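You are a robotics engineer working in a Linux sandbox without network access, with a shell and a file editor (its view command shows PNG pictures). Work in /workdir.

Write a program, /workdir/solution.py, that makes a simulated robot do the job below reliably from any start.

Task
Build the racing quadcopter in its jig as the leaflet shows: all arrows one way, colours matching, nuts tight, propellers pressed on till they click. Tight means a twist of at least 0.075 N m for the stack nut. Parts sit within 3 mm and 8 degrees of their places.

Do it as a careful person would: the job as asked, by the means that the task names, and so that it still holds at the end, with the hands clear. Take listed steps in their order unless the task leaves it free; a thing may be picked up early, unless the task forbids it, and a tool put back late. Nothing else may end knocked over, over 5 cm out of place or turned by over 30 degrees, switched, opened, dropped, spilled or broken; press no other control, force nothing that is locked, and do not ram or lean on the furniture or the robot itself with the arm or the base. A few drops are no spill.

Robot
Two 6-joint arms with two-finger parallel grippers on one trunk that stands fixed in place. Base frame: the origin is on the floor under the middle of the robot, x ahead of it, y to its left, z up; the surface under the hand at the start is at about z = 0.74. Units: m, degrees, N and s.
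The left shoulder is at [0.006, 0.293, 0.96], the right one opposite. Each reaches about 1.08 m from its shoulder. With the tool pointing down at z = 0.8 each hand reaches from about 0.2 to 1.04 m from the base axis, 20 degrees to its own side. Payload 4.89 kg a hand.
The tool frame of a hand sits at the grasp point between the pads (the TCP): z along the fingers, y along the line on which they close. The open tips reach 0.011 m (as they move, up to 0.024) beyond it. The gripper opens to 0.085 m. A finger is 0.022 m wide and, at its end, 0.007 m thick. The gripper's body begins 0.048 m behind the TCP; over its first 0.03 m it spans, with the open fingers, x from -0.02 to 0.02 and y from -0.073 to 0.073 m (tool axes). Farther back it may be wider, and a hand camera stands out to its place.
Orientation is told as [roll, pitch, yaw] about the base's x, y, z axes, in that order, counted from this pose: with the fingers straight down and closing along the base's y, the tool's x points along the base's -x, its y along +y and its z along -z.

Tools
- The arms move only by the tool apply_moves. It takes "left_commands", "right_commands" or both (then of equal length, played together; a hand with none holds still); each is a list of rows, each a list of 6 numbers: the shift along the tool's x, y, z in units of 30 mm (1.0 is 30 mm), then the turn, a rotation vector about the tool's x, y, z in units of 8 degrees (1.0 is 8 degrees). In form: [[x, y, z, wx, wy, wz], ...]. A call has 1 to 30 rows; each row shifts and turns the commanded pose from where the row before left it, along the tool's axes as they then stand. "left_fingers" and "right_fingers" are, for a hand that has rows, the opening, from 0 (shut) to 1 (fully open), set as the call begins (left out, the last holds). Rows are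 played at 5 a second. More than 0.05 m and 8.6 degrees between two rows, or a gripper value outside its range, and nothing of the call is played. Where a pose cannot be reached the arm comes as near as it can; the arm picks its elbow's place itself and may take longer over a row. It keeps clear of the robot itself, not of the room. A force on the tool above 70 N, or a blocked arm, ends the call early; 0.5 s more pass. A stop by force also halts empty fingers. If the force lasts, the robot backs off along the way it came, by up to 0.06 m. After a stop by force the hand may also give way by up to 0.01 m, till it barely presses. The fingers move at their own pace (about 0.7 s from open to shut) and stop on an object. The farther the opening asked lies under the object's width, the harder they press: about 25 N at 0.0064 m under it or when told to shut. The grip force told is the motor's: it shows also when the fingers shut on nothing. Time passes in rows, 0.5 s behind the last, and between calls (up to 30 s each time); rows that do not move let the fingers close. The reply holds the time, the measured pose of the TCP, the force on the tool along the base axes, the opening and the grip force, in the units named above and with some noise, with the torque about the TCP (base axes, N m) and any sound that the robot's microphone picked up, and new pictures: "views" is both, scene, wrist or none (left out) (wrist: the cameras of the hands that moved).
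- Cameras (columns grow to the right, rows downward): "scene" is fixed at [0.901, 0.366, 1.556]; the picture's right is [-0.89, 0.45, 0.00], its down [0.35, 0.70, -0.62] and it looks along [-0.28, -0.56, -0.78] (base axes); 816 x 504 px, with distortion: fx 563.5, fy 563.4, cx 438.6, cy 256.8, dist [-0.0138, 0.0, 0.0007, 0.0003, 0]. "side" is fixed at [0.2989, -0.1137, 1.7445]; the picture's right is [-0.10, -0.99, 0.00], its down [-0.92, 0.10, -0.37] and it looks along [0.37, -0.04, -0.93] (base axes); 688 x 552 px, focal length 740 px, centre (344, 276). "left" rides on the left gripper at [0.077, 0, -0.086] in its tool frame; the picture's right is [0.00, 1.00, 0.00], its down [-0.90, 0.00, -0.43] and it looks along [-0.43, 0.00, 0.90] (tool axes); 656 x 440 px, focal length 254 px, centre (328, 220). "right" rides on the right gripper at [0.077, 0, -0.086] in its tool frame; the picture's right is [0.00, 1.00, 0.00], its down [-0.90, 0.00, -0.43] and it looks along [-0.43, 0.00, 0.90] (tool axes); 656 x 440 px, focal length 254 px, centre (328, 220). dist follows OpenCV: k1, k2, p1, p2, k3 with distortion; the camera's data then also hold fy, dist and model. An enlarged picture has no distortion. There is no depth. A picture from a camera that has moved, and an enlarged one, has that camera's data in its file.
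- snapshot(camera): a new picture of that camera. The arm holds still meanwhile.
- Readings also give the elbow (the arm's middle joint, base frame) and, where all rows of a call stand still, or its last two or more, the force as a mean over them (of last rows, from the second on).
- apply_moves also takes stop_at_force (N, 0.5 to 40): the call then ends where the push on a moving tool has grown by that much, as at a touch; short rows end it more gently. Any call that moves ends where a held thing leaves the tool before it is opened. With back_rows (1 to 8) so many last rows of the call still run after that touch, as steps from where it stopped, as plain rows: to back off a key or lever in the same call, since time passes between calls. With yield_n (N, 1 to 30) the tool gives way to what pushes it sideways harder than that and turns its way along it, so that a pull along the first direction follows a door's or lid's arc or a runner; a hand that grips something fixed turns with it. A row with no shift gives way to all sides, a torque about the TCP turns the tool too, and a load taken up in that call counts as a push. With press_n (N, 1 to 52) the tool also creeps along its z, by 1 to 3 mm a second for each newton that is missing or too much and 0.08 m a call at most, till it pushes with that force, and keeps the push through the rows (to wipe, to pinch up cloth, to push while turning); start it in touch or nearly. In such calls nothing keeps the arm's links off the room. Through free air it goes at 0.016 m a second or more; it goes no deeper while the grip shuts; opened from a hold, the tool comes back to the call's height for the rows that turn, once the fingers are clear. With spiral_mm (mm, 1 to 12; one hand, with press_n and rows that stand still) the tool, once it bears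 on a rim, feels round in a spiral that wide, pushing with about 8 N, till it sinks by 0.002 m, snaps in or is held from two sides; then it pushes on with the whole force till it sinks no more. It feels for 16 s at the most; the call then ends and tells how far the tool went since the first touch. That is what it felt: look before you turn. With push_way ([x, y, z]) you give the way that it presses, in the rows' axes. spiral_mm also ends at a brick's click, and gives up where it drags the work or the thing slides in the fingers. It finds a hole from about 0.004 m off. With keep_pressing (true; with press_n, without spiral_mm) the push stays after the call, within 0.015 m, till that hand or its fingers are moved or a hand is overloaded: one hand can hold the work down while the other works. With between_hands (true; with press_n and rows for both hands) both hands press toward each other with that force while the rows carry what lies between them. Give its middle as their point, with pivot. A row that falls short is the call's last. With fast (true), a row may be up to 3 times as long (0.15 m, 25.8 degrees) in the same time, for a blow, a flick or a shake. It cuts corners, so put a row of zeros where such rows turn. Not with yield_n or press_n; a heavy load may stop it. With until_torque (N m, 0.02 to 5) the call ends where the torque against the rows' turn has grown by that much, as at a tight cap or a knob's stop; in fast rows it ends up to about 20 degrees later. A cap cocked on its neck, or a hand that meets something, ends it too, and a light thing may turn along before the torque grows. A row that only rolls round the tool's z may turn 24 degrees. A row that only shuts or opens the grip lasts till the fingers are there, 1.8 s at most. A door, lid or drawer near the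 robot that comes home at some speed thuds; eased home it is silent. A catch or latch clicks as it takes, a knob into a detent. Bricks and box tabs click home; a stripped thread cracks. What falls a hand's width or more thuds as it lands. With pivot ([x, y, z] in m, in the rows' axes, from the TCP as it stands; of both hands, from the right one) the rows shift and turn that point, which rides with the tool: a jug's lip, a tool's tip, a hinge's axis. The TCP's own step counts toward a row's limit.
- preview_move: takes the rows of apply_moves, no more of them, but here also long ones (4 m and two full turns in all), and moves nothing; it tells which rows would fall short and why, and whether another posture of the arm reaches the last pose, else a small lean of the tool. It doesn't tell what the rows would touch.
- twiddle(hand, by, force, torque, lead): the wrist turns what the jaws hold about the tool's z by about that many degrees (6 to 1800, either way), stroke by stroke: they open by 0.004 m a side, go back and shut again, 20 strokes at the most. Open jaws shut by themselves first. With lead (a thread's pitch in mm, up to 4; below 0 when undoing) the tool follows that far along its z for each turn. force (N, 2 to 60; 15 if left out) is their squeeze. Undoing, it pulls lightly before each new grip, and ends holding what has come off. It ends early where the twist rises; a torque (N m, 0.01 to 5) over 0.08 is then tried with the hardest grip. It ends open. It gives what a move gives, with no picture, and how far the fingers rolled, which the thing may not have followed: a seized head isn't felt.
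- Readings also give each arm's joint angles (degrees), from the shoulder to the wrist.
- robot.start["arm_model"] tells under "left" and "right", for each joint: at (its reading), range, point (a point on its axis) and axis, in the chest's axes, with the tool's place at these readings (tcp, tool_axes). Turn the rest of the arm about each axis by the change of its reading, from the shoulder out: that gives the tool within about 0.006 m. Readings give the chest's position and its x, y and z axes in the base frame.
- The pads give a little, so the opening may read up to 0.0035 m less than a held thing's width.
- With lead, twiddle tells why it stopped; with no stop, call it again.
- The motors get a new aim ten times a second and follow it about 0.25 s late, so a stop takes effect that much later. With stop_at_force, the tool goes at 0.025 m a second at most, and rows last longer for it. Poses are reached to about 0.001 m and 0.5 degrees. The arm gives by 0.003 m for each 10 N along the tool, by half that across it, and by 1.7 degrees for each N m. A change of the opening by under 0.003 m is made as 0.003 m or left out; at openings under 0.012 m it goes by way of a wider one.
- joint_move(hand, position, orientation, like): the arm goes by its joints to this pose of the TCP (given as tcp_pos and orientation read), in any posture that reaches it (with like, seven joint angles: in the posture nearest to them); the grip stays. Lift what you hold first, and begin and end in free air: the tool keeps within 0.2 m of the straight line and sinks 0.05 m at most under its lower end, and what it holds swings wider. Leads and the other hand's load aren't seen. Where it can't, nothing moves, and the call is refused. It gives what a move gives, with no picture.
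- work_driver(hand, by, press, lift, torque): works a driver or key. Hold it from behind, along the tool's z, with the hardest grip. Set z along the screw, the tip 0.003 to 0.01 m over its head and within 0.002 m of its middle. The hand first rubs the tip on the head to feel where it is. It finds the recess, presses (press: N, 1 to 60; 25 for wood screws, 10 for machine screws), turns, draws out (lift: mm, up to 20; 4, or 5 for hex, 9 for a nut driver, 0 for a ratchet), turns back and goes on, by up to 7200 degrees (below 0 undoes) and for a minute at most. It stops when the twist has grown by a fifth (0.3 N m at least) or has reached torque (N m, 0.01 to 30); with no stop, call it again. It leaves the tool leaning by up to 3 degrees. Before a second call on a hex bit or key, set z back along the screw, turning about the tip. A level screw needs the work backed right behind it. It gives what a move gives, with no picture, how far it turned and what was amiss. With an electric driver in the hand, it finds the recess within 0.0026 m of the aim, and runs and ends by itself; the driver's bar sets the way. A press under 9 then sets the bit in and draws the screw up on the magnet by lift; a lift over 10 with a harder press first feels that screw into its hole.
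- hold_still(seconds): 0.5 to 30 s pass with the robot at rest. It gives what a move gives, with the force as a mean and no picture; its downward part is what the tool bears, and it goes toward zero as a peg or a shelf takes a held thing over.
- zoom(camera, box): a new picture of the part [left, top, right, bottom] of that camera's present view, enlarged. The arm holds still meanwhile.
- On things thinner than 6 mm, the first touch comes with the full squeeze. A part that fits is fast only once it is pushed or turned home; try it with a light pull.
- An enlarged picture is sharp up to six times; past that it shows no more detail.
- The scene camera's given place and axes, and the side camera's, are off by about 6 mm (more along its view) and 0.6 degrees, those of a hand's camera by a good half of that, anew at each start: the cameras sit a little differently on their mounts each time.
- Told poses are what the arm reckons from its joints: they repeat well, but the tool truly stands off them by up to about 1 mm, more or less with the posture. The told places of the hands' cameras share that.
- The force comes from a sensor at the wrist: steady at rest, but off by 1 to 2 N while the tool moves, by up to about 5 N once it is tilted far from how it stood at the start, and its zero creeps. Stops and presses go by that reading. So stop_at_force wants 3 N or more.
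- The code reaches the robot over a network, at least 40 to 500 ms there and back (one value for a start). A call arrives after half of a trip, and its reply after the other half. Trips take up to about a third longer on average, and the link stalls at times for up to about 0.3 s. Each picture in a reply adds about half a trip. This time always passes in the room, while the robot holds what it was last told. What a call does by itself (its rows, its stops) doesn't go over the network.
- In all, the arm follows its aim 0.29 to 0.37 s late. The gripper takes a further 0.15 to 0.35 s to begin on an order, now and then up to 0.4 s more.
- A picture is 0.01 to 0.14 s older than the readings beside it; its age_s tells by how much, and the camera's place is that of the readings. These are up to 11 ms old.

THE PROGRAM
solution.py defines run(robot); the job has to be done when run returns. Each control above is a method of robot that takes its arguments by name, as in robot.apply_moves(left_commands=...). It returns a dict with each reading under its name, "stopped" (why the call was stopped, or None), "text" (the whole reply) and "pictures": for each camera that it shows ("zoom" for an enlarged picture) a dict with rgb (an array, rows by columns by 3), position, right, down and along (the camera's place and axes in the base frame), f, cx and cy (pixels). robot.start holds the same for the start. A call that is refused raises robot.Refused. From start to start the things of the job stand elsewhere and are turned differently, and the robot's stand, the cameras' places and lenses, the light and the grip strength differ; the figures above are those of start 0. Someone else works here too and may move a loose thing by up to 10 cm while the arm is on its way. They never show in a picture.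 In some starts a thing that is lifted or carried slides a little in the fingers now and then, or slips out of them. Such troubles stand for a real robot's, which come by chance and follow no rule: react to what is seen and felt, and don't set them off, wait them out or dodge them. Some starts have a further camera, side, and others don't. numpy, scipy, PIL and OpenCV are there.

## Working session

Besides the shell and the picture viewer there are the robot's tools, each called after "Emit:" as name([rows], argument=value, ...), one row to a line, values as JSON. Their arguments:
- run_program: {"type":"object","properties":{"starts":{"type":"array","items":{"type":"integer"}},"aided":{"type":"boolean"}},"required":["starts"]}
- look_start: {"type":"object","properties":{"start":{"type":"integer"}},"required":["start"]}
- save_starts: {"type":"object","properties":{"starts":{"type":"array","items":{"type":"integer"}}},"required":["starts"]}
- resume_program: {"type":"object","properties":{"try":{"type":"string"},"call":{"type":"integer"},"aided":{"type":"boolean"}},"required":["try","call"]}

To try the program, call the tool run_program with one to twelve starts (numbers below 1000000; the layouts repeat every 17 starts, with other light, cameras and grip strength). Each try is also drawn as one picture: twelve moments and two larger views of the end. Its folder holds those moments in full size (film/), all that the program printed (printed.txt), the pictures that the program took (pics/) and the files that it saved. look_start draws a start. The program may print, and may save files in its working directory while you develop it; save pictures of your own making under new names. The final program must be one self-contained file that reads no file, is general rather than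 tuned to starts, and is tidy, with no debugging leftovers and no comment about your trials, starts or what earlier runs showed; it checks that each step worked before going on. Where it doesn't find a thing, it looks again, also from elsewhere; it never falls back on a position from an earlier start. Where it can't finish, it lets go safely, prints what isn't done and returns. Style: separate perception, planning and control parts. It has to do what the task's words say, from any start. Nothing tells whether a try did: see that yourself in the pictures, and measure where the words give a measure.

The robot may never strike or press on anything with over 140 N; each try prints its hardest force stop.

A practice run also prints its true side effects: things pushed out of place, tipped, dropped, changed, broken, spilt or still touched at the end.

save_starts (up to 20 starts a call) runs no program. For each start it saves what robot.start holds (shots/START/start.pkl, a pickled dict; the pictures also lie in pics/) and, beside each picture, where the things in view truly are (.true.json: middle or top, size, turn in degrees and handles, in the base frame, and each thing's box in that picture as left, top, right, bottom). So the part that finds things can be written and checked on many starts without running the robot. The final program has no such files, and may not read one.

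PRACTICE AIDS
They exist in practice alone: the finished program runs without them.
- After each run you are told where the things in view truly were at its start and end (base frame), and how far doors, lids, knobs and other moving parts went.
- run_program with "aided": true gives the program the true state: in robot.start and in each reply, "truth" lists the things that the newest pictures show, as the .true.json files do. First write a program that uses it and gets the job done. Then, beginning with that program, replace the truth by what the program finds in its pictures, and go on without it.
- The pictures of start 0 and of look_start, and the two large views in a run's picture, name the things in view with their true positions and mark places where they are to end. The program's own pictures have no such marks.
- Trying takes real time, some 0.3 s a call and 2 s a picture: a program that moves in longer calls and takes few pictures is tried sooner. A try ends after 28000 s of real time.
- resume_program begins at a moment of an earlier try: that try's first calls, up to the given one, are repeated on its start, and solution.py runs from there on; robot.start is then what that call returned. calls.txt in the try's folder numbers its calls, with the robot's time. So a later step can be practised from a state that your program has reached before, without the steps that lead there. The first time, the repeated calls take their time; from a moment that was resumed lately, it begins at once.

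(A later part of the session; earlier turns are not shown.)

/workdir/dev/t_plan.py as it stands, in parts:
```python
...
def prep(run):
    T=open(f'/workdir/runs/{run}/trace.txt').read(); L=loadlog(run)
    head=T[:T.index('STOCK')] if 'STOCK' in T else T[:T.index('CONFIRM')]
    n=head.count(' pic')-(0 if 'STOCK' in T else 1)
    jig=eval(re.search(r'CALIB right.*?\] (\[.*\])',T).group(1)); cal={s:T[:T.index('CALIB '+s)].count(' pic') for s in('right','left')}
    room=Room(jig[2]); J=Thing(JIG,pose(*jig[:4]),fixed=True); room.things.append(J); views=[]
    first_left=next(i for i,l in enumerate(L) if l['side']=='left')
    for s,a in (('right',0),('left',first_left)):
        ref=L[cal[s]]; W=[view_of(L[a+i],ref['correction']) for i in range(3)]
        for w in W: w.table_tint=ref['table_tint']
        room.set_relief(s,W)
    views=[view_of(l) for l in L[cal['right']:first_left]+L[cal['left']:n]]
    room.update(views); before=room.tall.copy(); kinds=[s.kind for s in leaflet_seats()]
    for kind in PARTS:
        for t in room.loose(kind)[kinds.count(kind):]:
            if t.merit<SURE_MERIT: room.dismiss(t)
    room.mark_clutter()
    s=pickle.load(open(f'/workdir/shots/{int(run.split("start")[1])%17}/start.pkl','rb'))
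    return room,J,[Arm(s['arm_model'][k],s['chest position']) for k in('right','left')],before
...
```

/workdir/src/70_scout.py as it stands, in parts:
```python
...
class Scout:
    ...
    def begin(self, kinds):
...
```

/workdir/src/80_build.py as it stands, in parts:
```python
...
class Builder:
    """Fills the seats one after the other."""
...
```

View /tmp/m.png

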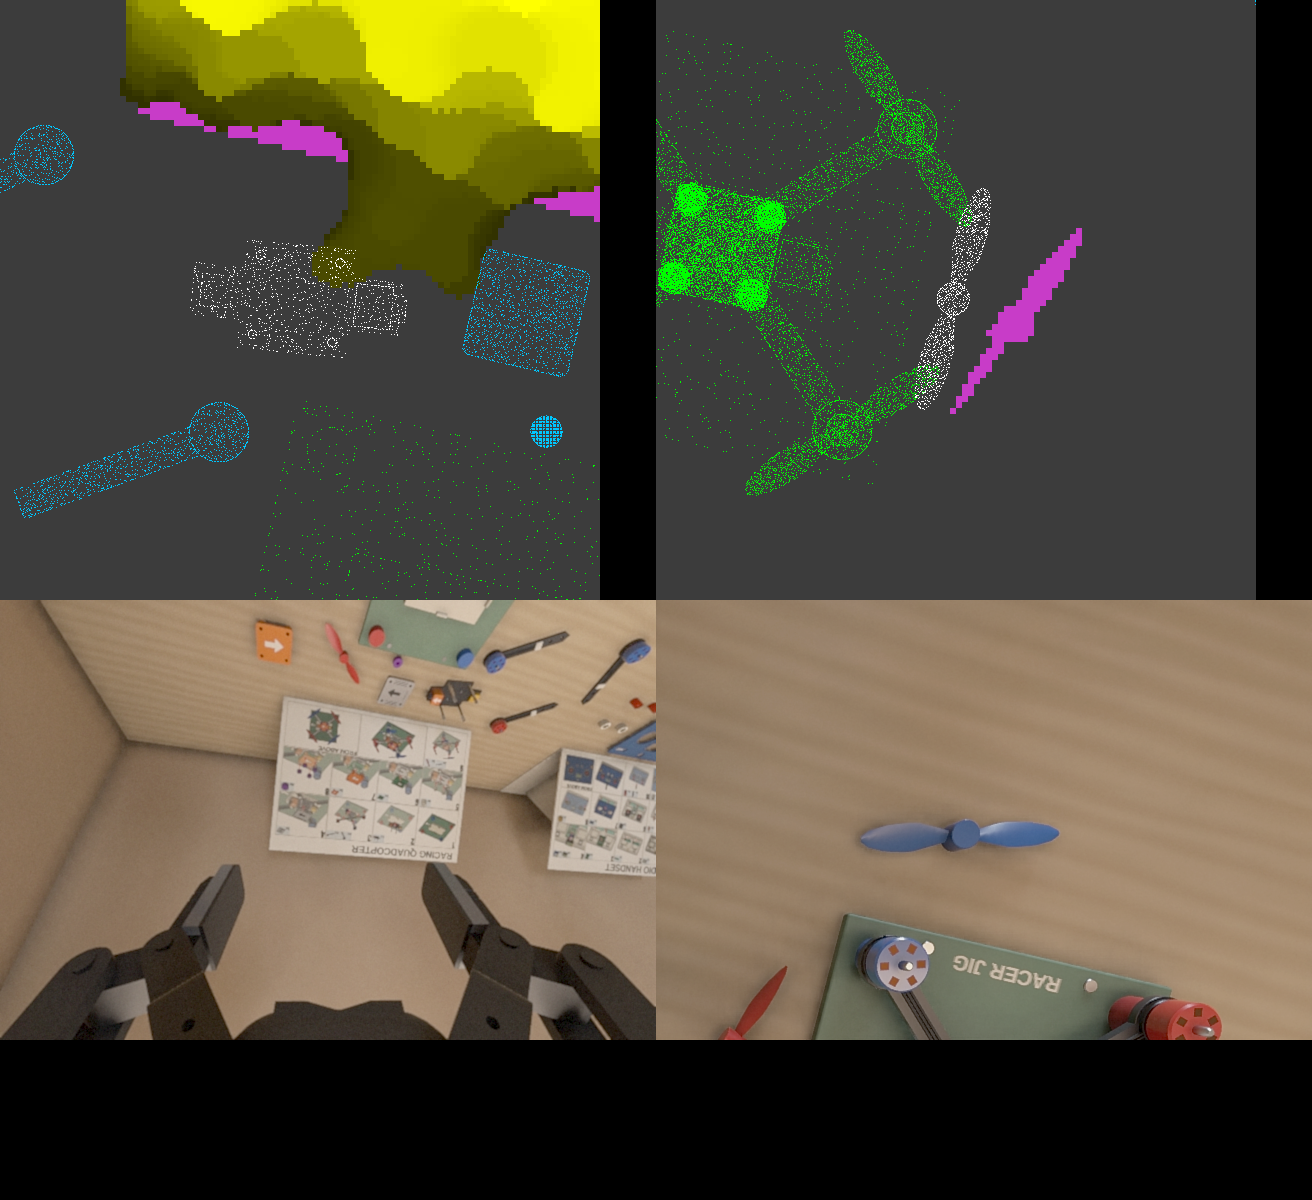

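```bash
cd /workdir && cat > dev/x_survey.py <<'E'
def _build(self): self.scout.begin([seat.kind for seat in self.seats])
Builder.build=_build; Builder.withdraw=lambda self:None
E
python3 dev/build.py dev/trace.py dev/x_survey.py; sed -i "s/T\[:T.index('CONFIRM')\]/T[:re.search('CONFIRM|FLIP',T).start()]/" dev/t_plan.py
```

```text
built 2469 lines
```

Emit:
run_program(starts=[35,25,26,27,29,31,32,33])

```text
start 35: the program ran to its end; ended at 105 s after 74 calls; force stops 0; side effects: none; picture: runs/026_start35/film.png
truly, at the start (base frame, m): bottom plate middle [0.884, -0.106, 0.766], turned -96.0 degrees; motor arm middle [0.564, 0.095, 0.755], turned -77.0 degrees; spacer sleeve middle [0.659, 0.242, 0.746], turned 144.0 degrees; motor arm middle [0.849, 0.163, 0.755], turned -174.0 degrees; spacer sleeve middle [0.634, -0.007, 0.746], turned -85.0 degrees; motor arm middle [0.935, 0.064, 0.755], turned -64.0 degrees; spacer sleeve middle [0.701, 0.027, 0.746], turned -37.0 degrees; motor arm middle [0.802, -0.022, 0.755], turned -70.0 degrees; spacer sleeve middle [0.639, -0.037, 0.746], turned 122.0 degrees; speed controller middle [0.878, -0.219, 0.744], turned -103.0 degrees; flight controller middle [0.573, -0.286, 0.746], turned -39.0 degrees; top plate middle [0.787, -0.434, 0.747], turned 79.0 degrees; push-on propeller middle [0.81, -0.322, 0.746], turned -59.0 degrees; stack nut middle [0.565, -0.142, 0.746], turned -52.0 degrees; push-on propeller middle [0.495, -0.429, 0.746], turned -172.0 degrees; stack nut middle [0.693, -0.319, 0.746], turned -59.0 degrees
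truly, at the end (base frame, m): bottom plate middle [0.884, -0.106, 0.766], turned -96.0 degrees; motor arm middle [0.564, 0.095, 0.755], turned -77.0 degrees; spacer sleeve middle [0.659, 0.242, 0.746], turned 144.0 degrees; motor arm middle [0.849, 0.163, 0.755], turned -174.0 degrees; spacer sleeve middle [0.634, -0.007, 0.746], turned -85.0 degrees; motor arm middle [0.935, 0.064, 0.755], turned -64.0 degrees; spacer sleeve middle [0.701, 0.027, 0.746], turned -37.0 degrees; motor arm middle [0.802, -0.022, 0.755], turned -70.0 degrees; spacer sleeve middle [0.639, -0.037, 0.746], turned 122.0 degrees; speed controller middle [0.878, -0.219, 0.744], turned -103.0 degrees; flight controller middle [0.573, -0.286, 0.746], turned -39.0 degrees; top plate middle [0.787, -0.434, 0.747], turned 79.0 degrees; push-on propeller middle [0.81, -0.322, 0.746], turned -59.0 degrees; stack nut middle [0.565, -0.142, 0.746], turned -52.0 degrees; push-on propeller middle [0.495, -0.429, 0.746], turned -172.0 degrees; stack nut middle [0.693, -0.319, 0.746], turned -59.0 degrees

start 25: the program ran to its end; ended at 104 s after 74 calls; force stops 0; side effects: none; picture: runs/026_start25/film.png
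truly, at the start (base frame, m): bottom plate middle [0.82, -0.171, 0.766], turned -93.0 degrees; motor arm middle [0.492, -0.098, 0.755], turned 155.0 degrees; spacer sleeve middle [0.643, -0.035, 0.746], turned -51.0 degrees; motor arm middle [0.677, 0.178, 0.755], turned -30.0 degrees; spacer sleeve middle [0.69, 0.082, 0.746], turned -5.0 degrees; motor arm middle [0.901, 0.158, 0.755], turned -43.0 degrees; spacer sleeve middle [0.754, 0.053, 0.746], turned -145.0 degrees; motor arm middle [0.929, 0.015, 0.755], turned 6.0 degrees; spacer sleeve middle [0.629, -0.002, 0.746], turned -177.0 degrees; speed controller middle [0.745, -0.039, 0.744], turned 98.0 degrees; flight controller middle [0.777, -0.317, 0.746], turned 103.0 degrees; top plate middle [0.718, -0.397, 0.747], turned -88.0 degrees; push-on propeller middle [0.479, -0.304, 0.746], turned -69.0 degrees; stack nut middle [0.599, -0.055, 0.746], turned 61.0 degrees; push-on propeller middle [0.474, -0.398, 0.746], turned -54.0 degrees; stack nut middle [0.803, -0.526, 0.746], turned 178.0 degrees
truly, at the end (base frame, m): bottom plate middle [0.82, -0.171, 0.766], turned -93.0 degrees; motor arm middle [0.492, -0.098, 0.755], turned 155.0 degrees; spacer sleeve middle [0.643, -0.035, 0.746], turned -51.0 degrees; motor arm middle [0.677, 0.178, 0.755], turned -30.0 degrees; spacer sleeve middle [0.69, 0.082, 0.746], turned -5.0 degrees; motor arm middle [0.901, 0.158, 0.755], turned -43.0 degrees; spacer sleeve middle [0.754, 0.053, 0.746], turned -145.0 degrees; motor arm middle [0.929, 0.015, 0.755], turned 6.0 degrees; spacer sleeve middle [0.629, -0.002, 0.746], turned -177.0 degrees; speed controller middle [0.745, -0.039, 0.744], turned 98.0 degrees; flight controller middle [0.777, -0.317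, 0.746], turned 103.0 degrees; top plate middle [0.718, -0.397, 0.747], turned -88.0 degrees; push-on propeller middle [0.479, -0.304, 0.746], turned -69.0 degrees; stack nut middle [0.599, -0.055, 0.746], turned 61.0 degrees; push-on propeller middle [0.474, -0.398, 0.746], turned -54.0 degrees; stack nut middle [0.803, -0.526, 0.746], turned 178.0 degrees

start 26: the program ran to its end; ended at 117 s after 74 calls; force stops 0; side effects: none; picture: runs/026_start26/film.png
truly, at the start (base frame, m): bottom plate middle [0.818, -0.223, 0.766], turned -92.0 degrees; motor arm middle [0.565, 0.004, 0.755], turned -79.0 degrees; spacer sleeve middle [0.509, -0.249, 0.746], turned 32.0 degrees; motor arm middle [0.68, 0.047, 0.755], turned 177.0 degrees; spacer sleeve middle [0.798, 0.042, 0.746], turned -54.0 degrees; motor arm middle [0.874, 0.043, 0.755], turned -58.0 degrees; spacer sleeve middle [0.786, -0.113, 0.746], turned -14.0 degrees; motor arm middle [0.676, -0.1, 0.755], turned 111.0 degrees; spacer sleeve middle [0.632, 0.095, 0.746], turned 145.0 degrees; speed controller middle [0.944, -0.07, 0.744], turned -89.0 degrees; flight controller middle [0.678, -0.441, 0.746], turned 109.0 degrees; top plate middle [0.773, -0.483, 0.747], turned 17.0 degrees; push-on propeller middle [0.506, -0.614, 0.746], turned -43.0 degrees; stack nut middle [0.48, -0.363, 0.746], turned 85.0 degrees; push-on propeller middle [0.479, -0.469, 0.746], turned -22.0 degrees; stack nut middle [0.634, -0.512, 0.746], turned -35.0 degrees
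truly, at the end (base frame, m): bottom plate middle [0.818, -0.223, 0.766], turned -92.0 degrees; motor arm middle [0.565, 0.004, 0.755], turned -79.0 degrees; spacer sleeve middle [0.509, -0.249, 0.746], turned 32.0 degrees; motor arm middle [0.68, 0.047, 0.755], turned 177.0 degrees; spacer sleeve middle [0.798, 0.042, 0.746], turned -54.0 degrees; motor arm middle [0.874, 0.043, 0.755], turned -58.0 degrees; spacer sleeve middle [0.786, -0.113, 0.746], turned -14.0 degrees; motor arm middle [0.676, -0.1, 0.755], turned 111.0 degrees; spacer sleeve middle [0.632, 0.095, 0.746], turned 145.0 degrees; speed controller middle [0.944, -0.07, 0.744], turned -89.0 degrees; flight controller middle [0.678, -0.441, 0.746], turned 109.0 degrees; top plate middle [0.773, -0.483, 0.747], turned 17.0 degrees; push-on propeller middle [0.506, -0.614, 0.746], turned -43.0 degrees; stack nut middle [0.48, -0.363, 0.746], turned 85.0 degrees; push-on propeller middle [0.479, -0.469, 0.746], turned -22.0 degrees; stack nut middle [0.634, -0.512, 0.746], turned -35.0 degrees

start 27: the program ran to its end; ended at 109 s after 74 calls; force stops 0; side effects: none; picture: runs/026_start27/film.png
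truly, at the start (base frame, m): bottom plate middle [0.89, -0.124, 0.766], turned -91.0 degrees; motor arm middle [0.645, 0.001, 0.755], turned -85.0 degrees; spacer sleeve middle [0.589, -0.203, 0.746], turned -154.0 degrees; motor arm middle [0.771, -0.002, 0.755], turned 128.0 degrees; spacer sleeve middle [0.747, -0.348, 0.746], turned -150.0 degrees; motor arm middle [0.887, 0.025, 0.755], turned 73.0 degrees; spacer sleeve middle [0.969, -0.049, 0.746], turned 1.0 degrees; motor arm middle [0.854, 0.151, 0.755], turned 179.0 degrees; spacer sleeve middle [0.694, 0.091, 0.746], turned -54.0 degrees; speed controller middle [0.615, -0.351, 0.744], turned 163.0 degrees; flight controller middle [0.847, -0.31, 0.746], turned -117.0 degrees; top plate middle [0.833, -0.599, 0.747], turned 115.0 degrees; push-on propeller middle [0.423, -0.38, 0.746], turned -154.0 degrees; stack nut middle [0.853, -0.48, 0.746], turned -45.0 degrees; push-on propeller middle [0.449, -0.521, 0.746], turned 38.0 degrees; stack nut middle [0.753, -0.44, 0.746], turned 73.0 degrees
truly, at the end (base frame, m): bottom plate middle [0.89, -0.124, 0.766], turned -91.0 degrees; motor arm middle [0.645, 0.001, 0.755], turned -85.0 degrees; spacer sleeve middle [0.589, -0.203, 0.746], turned -154.0 degrees; motor arm middle [0.771, -0.002, 0.755], turned 128.0 degrees; spacer sleeve middle [0.747, -0.348, 0.746], turned -150.0 degrees; motor arm middle [0.887, 0.025, 0.755], turned 73.0 degrees; spacer sleeve middle [0.969, -0.049, 0.746], turned 1.0 degrees; motor arm middle [0.854, 0.151, 0.755], turned 179.0 degrees; spacer sleeve middle [0.694, 0.091, 0.746], turned -54.0 degrees; speed controller middle [0.615, -0.351, 0.744], turned 163.0 degrees; flight controller middle [0.847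, -0.31, 0.746], turned -117.0 degrees; top plate middle [0.833, -0.599, 0.747], turned 115.0 degrees; push-on propeller middle [0.423, -0.38, 0.746], turned -154.0 degrees; stack nut middle [0.853, -0.48, 0.746], turned -45.0 degrees; push-on propeller middle [0.449, -0.521, 0.746], turned 38.0 degrees; stack nut middle [0.753, -0.44, 0.746], turned 73.0 degrees

start 29: the program ran to its end; ended at 118 s after 74 calls; force stops 0; side effects: none; picture: runs/026_start29/film.png
truly, at the start (base frame, m): bottom plate middle [0.907, -0.101, 0.766], turned -111.0 degrees; motor arm middle [0.8, 0.094, 0.755], turned -119.0 degrees; spacer sleeve middle [0.704, 0.011, 0.746], turned 5.0 degrees; motor arm middle [0.462, -0.015, 0.755], turned -143.0 degrees; spacer sleeve middle [0.603, -0.323, 0.746], turned -37.0 degrees; motor arm middle [0.983, 0.057, 0.755], turned 135.0 degrees; spacer sleeve middle [0.895, 0.189, 0.746], turned 68.0 degrees; motor arm middle [0.586, 0.234, 0.755], turned -45.0 degrees; spacer sleeve middle [0.548, -0.098, 0.746], turned 64.0 degrees; speed controller middle [0.788, -0.037, 0.744], turned 149.0 degrees; flight controller middle [0.713, -0.352, 0.746], turned -56.0 degrees; top plate middle [0.809, -0.511, 0.747], turned -172.0 degrees; push-on propeller middle [0.427, -0.373, 0.746], turned -8.0 degrees; stack nut middle [0.521, -0.214, 0.746], turned -122.0 degrees; push-on propeller middle [0.517, -0.368, 0.746], turned -163.0 degrees; stack nut middle [0.673, -0.542, 0.746], turned -48.0 degrees
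truly, at the end (base frame, m): bottom plate middle [0.907, -0.101, 0.766], turned -111.0 degrees; motor arm middle [0.8, 0.094, 0.755], turned -119.0 degrees; spacer sleeve middle [0.704, 0.011, 0.746], turned 5.0 degrees; motor arm middle [0.462, -0.015, 0.755], turned -143.0 degrees; spacer sleeve middle [0.603, -0.323, 0.746], turned -37.0 degrees; motor arm middle [0.983, 0.057, 0.755], turned 135.0 degrees; spacer sleeve middle [0.895, 0.189, 0.746], turned 68.0 degrees; motor arm middle [0.586, 0.234, 0.755], turned -45.0 degrees; spacer sleeve middle [0.548, -0.098, 0.746], turned 64.0 degrees; speed controller middle [0.788, -0.037, 0.744], turned 149.0 degrees; flight controller middle [0.713, -0.352, 0.746], turned -56.0 degrees; top plate middle [0.809, -0.511, 0.747], turned -172.0 degrees; push-on propeller middle [0.427, -0.373, 0.746], turned -8.0 degrees; stack nut middle [0.521, -0.214, 0.746], turned -122.0 degrees; push-on propeller middle [0.517, -0.368, 0.746], turned -163.0 degrees; stack nut middle [0.673, -0.542, 0.746], turned -48.0 degrees

start 31: the program ran to its end; ended at 125 s after 74 calls; force stops 0; side effects: none; picture: runs/026_start31/film.png
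truly, at the start (base frame, m): bottom plate middle [0.836, -0.092, 0.766], turned -100.0 degrees; motor arm middle [0.577, 0.167, 0.755], turned 8.0 degrees; spacer sleeve middle [0.895, 0.045, 0.746], turned -40.0 degrees; motor arm middle [0.687, 0.056, 0.755], turned 64.0 degrees; spacer sleeve middle [0.547, -0.137, 0.746], turned -14.0 degrees; motor arm middle [0.714, -0.045, 0.755], turned -5.0 degrees; spacer sleeve middle [0.847, 0.012, 0.746], turned 102.0 degrees; motor arm middle [0.816, 0.097, 0.755], turned 119.0 degrees; spacer sleeve middle [0.612, -0.315, 0.746], turned -146.0 degrees; speed controller middle [0.792, -0.222, 0.744], turned 87.0 degrees; flight controller middle [0.773, -0.328, 0.746], turned -112.0 degrees; top plate middle [0.77, -0.427, 0.747], turned -108.0 degrees; push-on propeller middle [0.439, -0.238, 0.746], turned 79.0 degrees; stack nut middle [0.516, -0.083, 0.746], turned -100.0 degrees; push-on propeller middle [0.604, -0.358, 0.746], turned -100.0 degrees; stack nut middle [0.698, -0.546, 0.746], turned -118.0 degrees
truly, at the end (base frame, m): bottom plate middle [0.836, -0.092, 0.766], turned -100.0 degrees; motor arm middle [0.577, 0.167, 0.755], turned 8.0 degrees; spacer sleeve middle [0.895, 0.045, 0.746], turned -40.0 degrees; motor arm middle [0.687, 0.056, 0.755], turned 64.0 degrees; spacer sleeve middle [0.547, -0.137, 0.746], turned -14.0 degrees; motor arm middle [0.714, -0.045, 0.755], turned -5.0 degrees; spacer sleeve middle [0.847, 0.012, 0.746], turned 102.0 degrees; motor arm middle [0.816, 0.097, 0.755], turned 119.0 degrees; spacer sleeve middle [0.612, -0.315, 0.746], turned -146.0 degrees; speed controller middle [0.792, -0.222, 0.744], turned 87.0 degrees; flight controller middle [0.773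, -0.328, 0.746], turned -112.0 degrees; top plate middle [0.77, -0.427, 0.747], turned -108.0 degrees; push-on propeller middle [0.439, -0.238, 0.746], turned 79.0 degrees; stack nut middle [0.516, -0.083, 0.746], turned -100.0 degrees; push-on propeller middle [0.604, -0.358, 0.746], turned -100.0 degrees; stack nut middle [0.698, -0.546, 0.746], turned -118.0 degrees

start 32: the program ran to its end; ended at 152 s after 107 calls; force stops 0; side effects: none; picture: runs/026_start32/film.png
truly, at the start (base frame, m): bottom plate middle [0.859, -0.057, 0.766], turned -117.0 degrees; motor arm middle [0.755, -0.029, 0.755], turned 86.0 degrees; spacer sleeve middle [0.521, -0.125, 0.746], turned 28.0 degrees; motor arm middle [0.693, 0.072, 0.755], turned -85.0 degrees; spacer sleeve middle [0.471, -0.143, 0.746], turned 174.0 degrees; motor arm middle [0.877, 0.083, 0.755], turned 163.0 degrees; spacer sleeve middle [0.639, 0.085, 0.746], turned 139.0 degrees; motor arm middle [0.474, 0.089, 0.755], turned 116.0 degrees; spacer sleeve middle [0.456, -0.09, 0.746], turned -3.0 degrees; speed controller middle [0.772, -0.477, 0.744], turned 126.0 degrees; flight controller middle [0.804, -0.325, 0.746], turned -106.0 degrees; top plate middle [0.612, -0.39, 0.747], turned 90.0 degrees; push-on propeller middle [0.696, -0.377, 0.746], turned -172.0 degrees; stack nut middle [0.426, -0.232, 0.746], turned -109.0 degrees; push-on propeller middle [0.463, -0.523, 0.746], turned -17.0 degrees; stack nut middle [0.785, -0.146, 0.746], turned -147.0 degrees
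truly, at the end (base frame, m): bottom plate middle [0.859, -0.057, 0.766], turned -117.0 degrees; motor arm middle [0.755, -0.029, 0.755], turned 86.0 degrees; spacer sleeve middle [0.521, -0.125, 0.746], turned 28.0 degrees; motor arm middle [0.693, 0.072, 0.755], turned -85.0 degrees; spacer sleeve middle [0.471, -0.143, 0.746], turned 174.0 degrees; motor arm middle [0.877, 0.083, 0.755], turned 163.0 degrees; spacer sleeve middle [0.639, 0.085, 0.746], turned 139.0 degrees; motor arm middle [0.474, 0.089, 0.755], turned 116.0 degrees; spacer sleeve middle [0.456, -0.09, 0.746], turned -3.0 degrees; speed controller middle [0.772, -0.477, 0.744], turned 126.0 degrees; flight controller middle [0.804, -0.325, 0.746], turned -106.0 degrees; top plate middle [0.612, -0.39, 0.747], turned 90.0 degrees; push-on propeller middle [0.696, -0.377, 0.746], turned -172.0 degrees; stack nut middle [0.426, -0.232, 0.746], turned -109.0 degrees; push-on propeller middle [0.463, -0.523, 0.746], turned -17.0 degrees; stack nut middle [0.785, -0.146, 0.746], turned -147.0 degrees

start 33: the program ran to its end; ended at 139 s after 74 calls; force stops 0; side effects: none; picture: runs/026_start33/film.png
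truly, at the start (base frame, m): bottom plate middle [0.6, -0.006, 0.766], turned 1.0 degrees; motor arm middle [0.632, 0.199, 0.755], turned -170.0 degrees; spacer sleeve middle [0.509, 0.011, 0.746], turned 56.0 degrees; motor arm middle [0.652, 0.096, 0.755], turned -56.0 degrees; spacer sleeve middle [0.514, -0.134, 0.746], turned 132.0 degrees; motor arm middle [0.968, 0.115, 0.755], turned 29.0 degrees; spacer sleeve middle [0.788, -0.165, 0.746], turned 175.0 degrees; motor arm middle [0.774, 0.172, 0.755], turned 105.0 degrees; spacer sleeve middle [0.826, 0.137, 0.746], turned 8.0 degrees; speed controller middle [0.857, -0.517, 0.744], turned 115.0 degrees; flight controller middle [0.79, -0.294, 0.746], turned -101.0 degrees; top plate middle [0.695, -0.489, 0.747], turned -81.0 degrees; push-on propeller middle [0.588, -0.498, 0.746], turned 134.0 degrees; stack nut middle [0.746, -0.405, 0.746], turned 69.0 degrees; push-on propeller middle [0.409, -0.291, 0.746], turned 38.0 degrees; stack nut middle [0.656, -0.347, 0.746], turned 176.0 degrees
truly, at the end (base frame, m): bottom plate middle [0.6, -0.006, 0.766], turned 1.0 degrees; motor arm middle [0.632, 0.199, 0.755], turned -170.0 degrees; spacer sleeve middle [0.509, 0.011, 0.746], turned 56.0 degrees; motor arm middle [0.652, 0.096, 0.755], turned -56.0 degrees; spacer sleeve middle [0.514, -0.134, 0.746], turned 132.0 degrees; motor arm middle [0.968, 0.115, 0.755], turned 29.0 degrees; spacer sleeve middle [0.788, -0.165, 0.746], turned 175.0 degrees; motor arm middle [0.774, 0.172, 0.755], turned 105.0 degrees; spacer sleeve middle [0.826, 0.137, 0.746], turned 8.0 degrees; speed controller middle [0.857, -0.517, 0.744], turned 115.0 degrees; flight controller middle [0.79, -0.294, 0.746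], turned -101.0 degrees; top plate middle [0.695, -0.489, 0.747], turned -81.0 degrees; push-on propeller middle [0.588, -0.498, 0.746], turned 134.0 degrees; stack nut middle [0.746, -0.405, 0.746], turned 69.0 degrees; push-on propeller middle [0.409, -0.291, 0.746], turned 38.0 degrees; stack nut middle [0.656, -0.347, 0.746], turned 176.0 degrees
```

```bash
cd /workdir && for r in runs/026_*; do echo -n "${r##*start}: "; grep ^STOCK $r/trace.txt | sed 's/.*\[//;s/\]//;s/0\././g;s/, /,/g' | tr '\n' '|'; grep ^CALIB $r/trace.txt | awk '{printf " %s/%s",$3,$4}'; echo; done; python3 dev/t_plan.py 025_start18 025_start21 025_start22 025_start23 023_start0 023_start2 023_start7 023_start13 $(cd runs; ls -d 026_*) 2>&1 | tail -20 | cut -c1-200
```

```text
25: .81|.94,.88|.9,.87|.98|.98,.95,.82,.81,.74,.7|.93|.86|.94,.83,.81,.79|.95,.92|.94,.9| 5/0.98 5/0.99
26: .92|.96,.94|.89,.83|.97|.97,.96,.95,.92,.69,.68|.94|.92|.98,.97,.96,.94|.97,.94|.96,.92| 5/0.97 5/0.96
27: .86|.96,.96|.86,.8|.96|.99,.94,.94,.93,.66,.61|.95|.93|.99,.99,.98,.94|.97,.96|.98,.93| 5/0.99 5/0.98
29: .89|.98,.82|.86,.84|.97,.59|1.0,.97,.95,.94,.69,.66|.92|.89|.96,.95,.94,.94|.97,.96|.98,.92| 5/0.98 5/0.96
31: .92|.98,.98|.89,.84|.92|.98,.96,.96,.95,.71,.67|.95|.9|.98,.97,.97,.94|.97,.96|.92,.92| 5/0.99 5/0.98
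32: .92|.98,.98|.95,.88|.97|1.0,.96,.96,.95,.73,.69|.97|.94|1.0,.99,.98,.96|.99,.97|1.0,.96| 5/0.98 5/0.97
33: .89|.96,.86|.89,.83|.97|.98,.98,.96,.96,.75,.71|.92|.92|.99,.97,.97,.94|.99,.97|.94,.93| 5/0.98 5/0.95
35: .88|.96,.84|.83,.83|.97|.99,.97,.96,.91,.68,.62|.98|.92|.96,.94,.93,.9|.94,.93|.97,.9| 5/0.98 5/0.98
025_start18: s s s s s s
025_start21: s s s s s
025_start22: s s s
025_start23: s s s s s
023_start0: s s s s
023_start2: s s
023_start7: s s
023_start13: s s s
026_start25: s s s
026_start26: s s [PINCH speed controller [947. -70.] [False, False, True, True]]
026_start27: s s s s s s
026_start29: s s
026_start31: s s s
026_start32: [early red propeller ] s s
026_start33: s s s s
026_start35: s s s s s s
```

View /tmp/m.png

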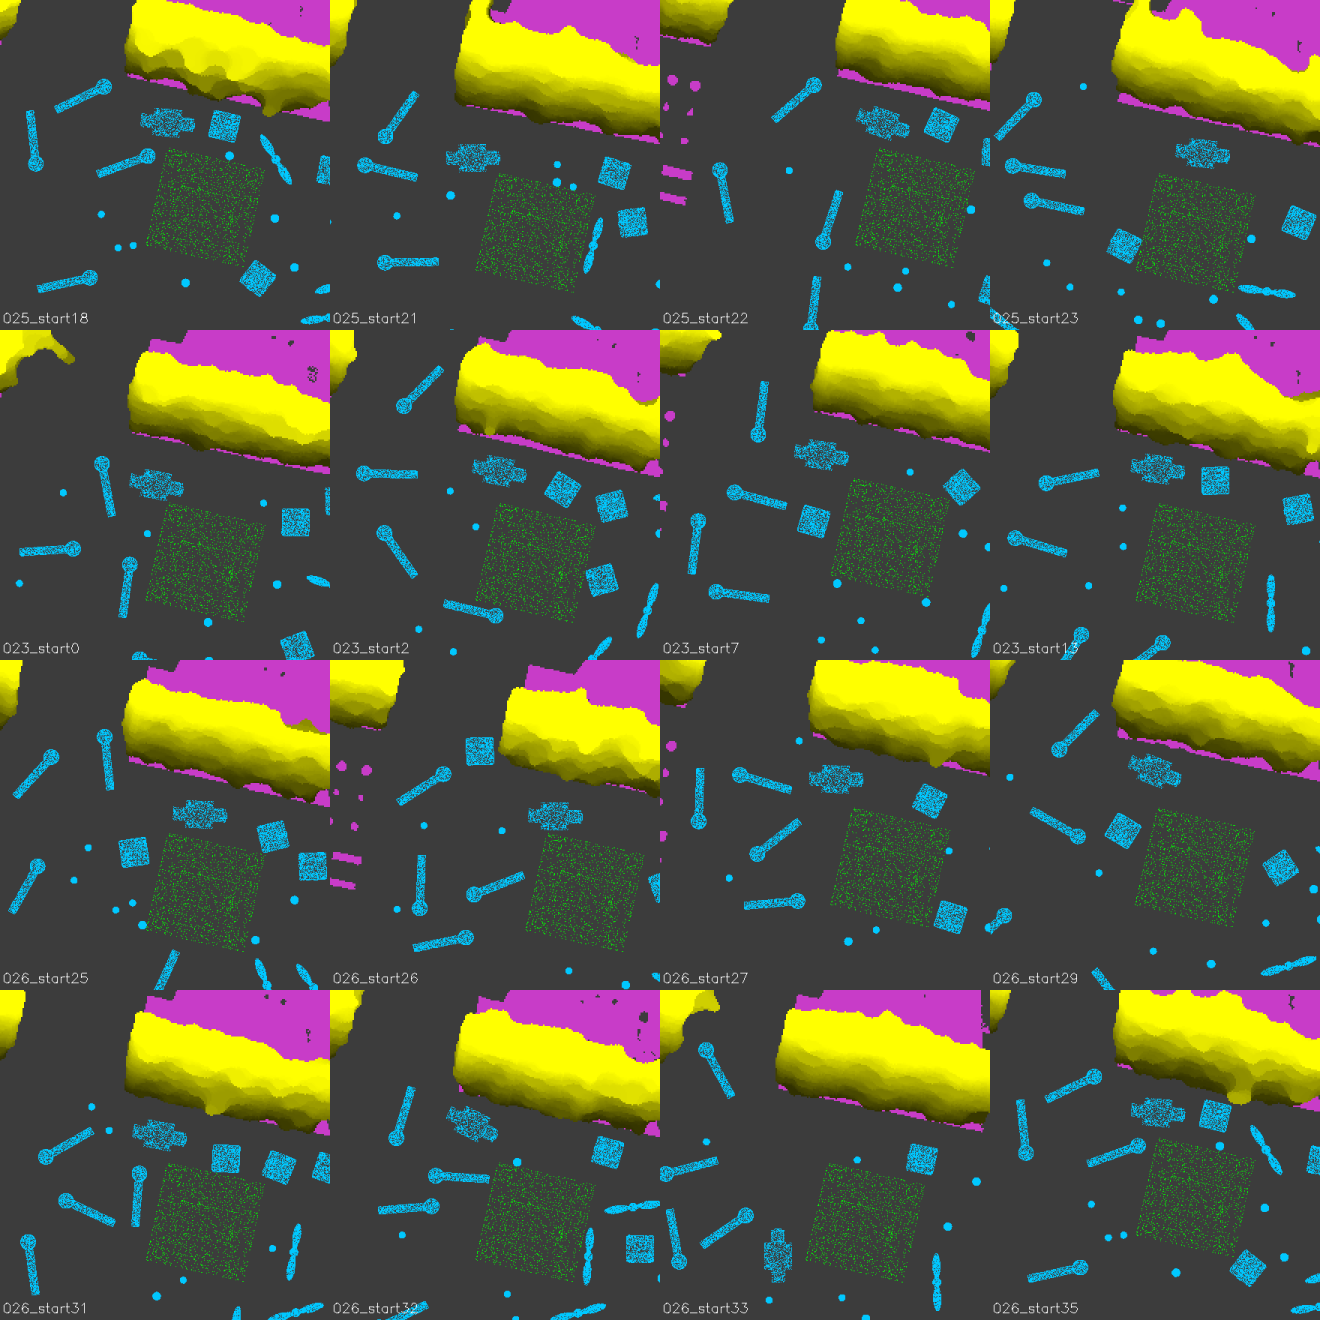

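```bash
cd /workdir && ls && wc -l src/*.py && ls runs | tail -12
```

```text
bak
dev
pics
runs
shots
solution.py
src
start0
    16 src/00_head.py
    71 src/10_geometry.py
   127 src/15_robot.py
    94 src/20_outline.py
   305 src/25_parts.py
   156 src/30_edges.py
    47 src/35_measure.py
   147 src/40_search.py
   214 src/45_room.py
   218 src/47_stray.py
   170 src/50_plan.py
    96 src/55_plan_stray.py
   147 src/60_hand.py
   150 src/70_scout.py
   125 src/75_rescue.py
   319 src/80_build.py
  2402 total
025_start18
025_start21
025_start22
025_start23
026_start25
026_start26
026_start27
026_start29
026_start31
026_start32
026_start33
026_start35
```

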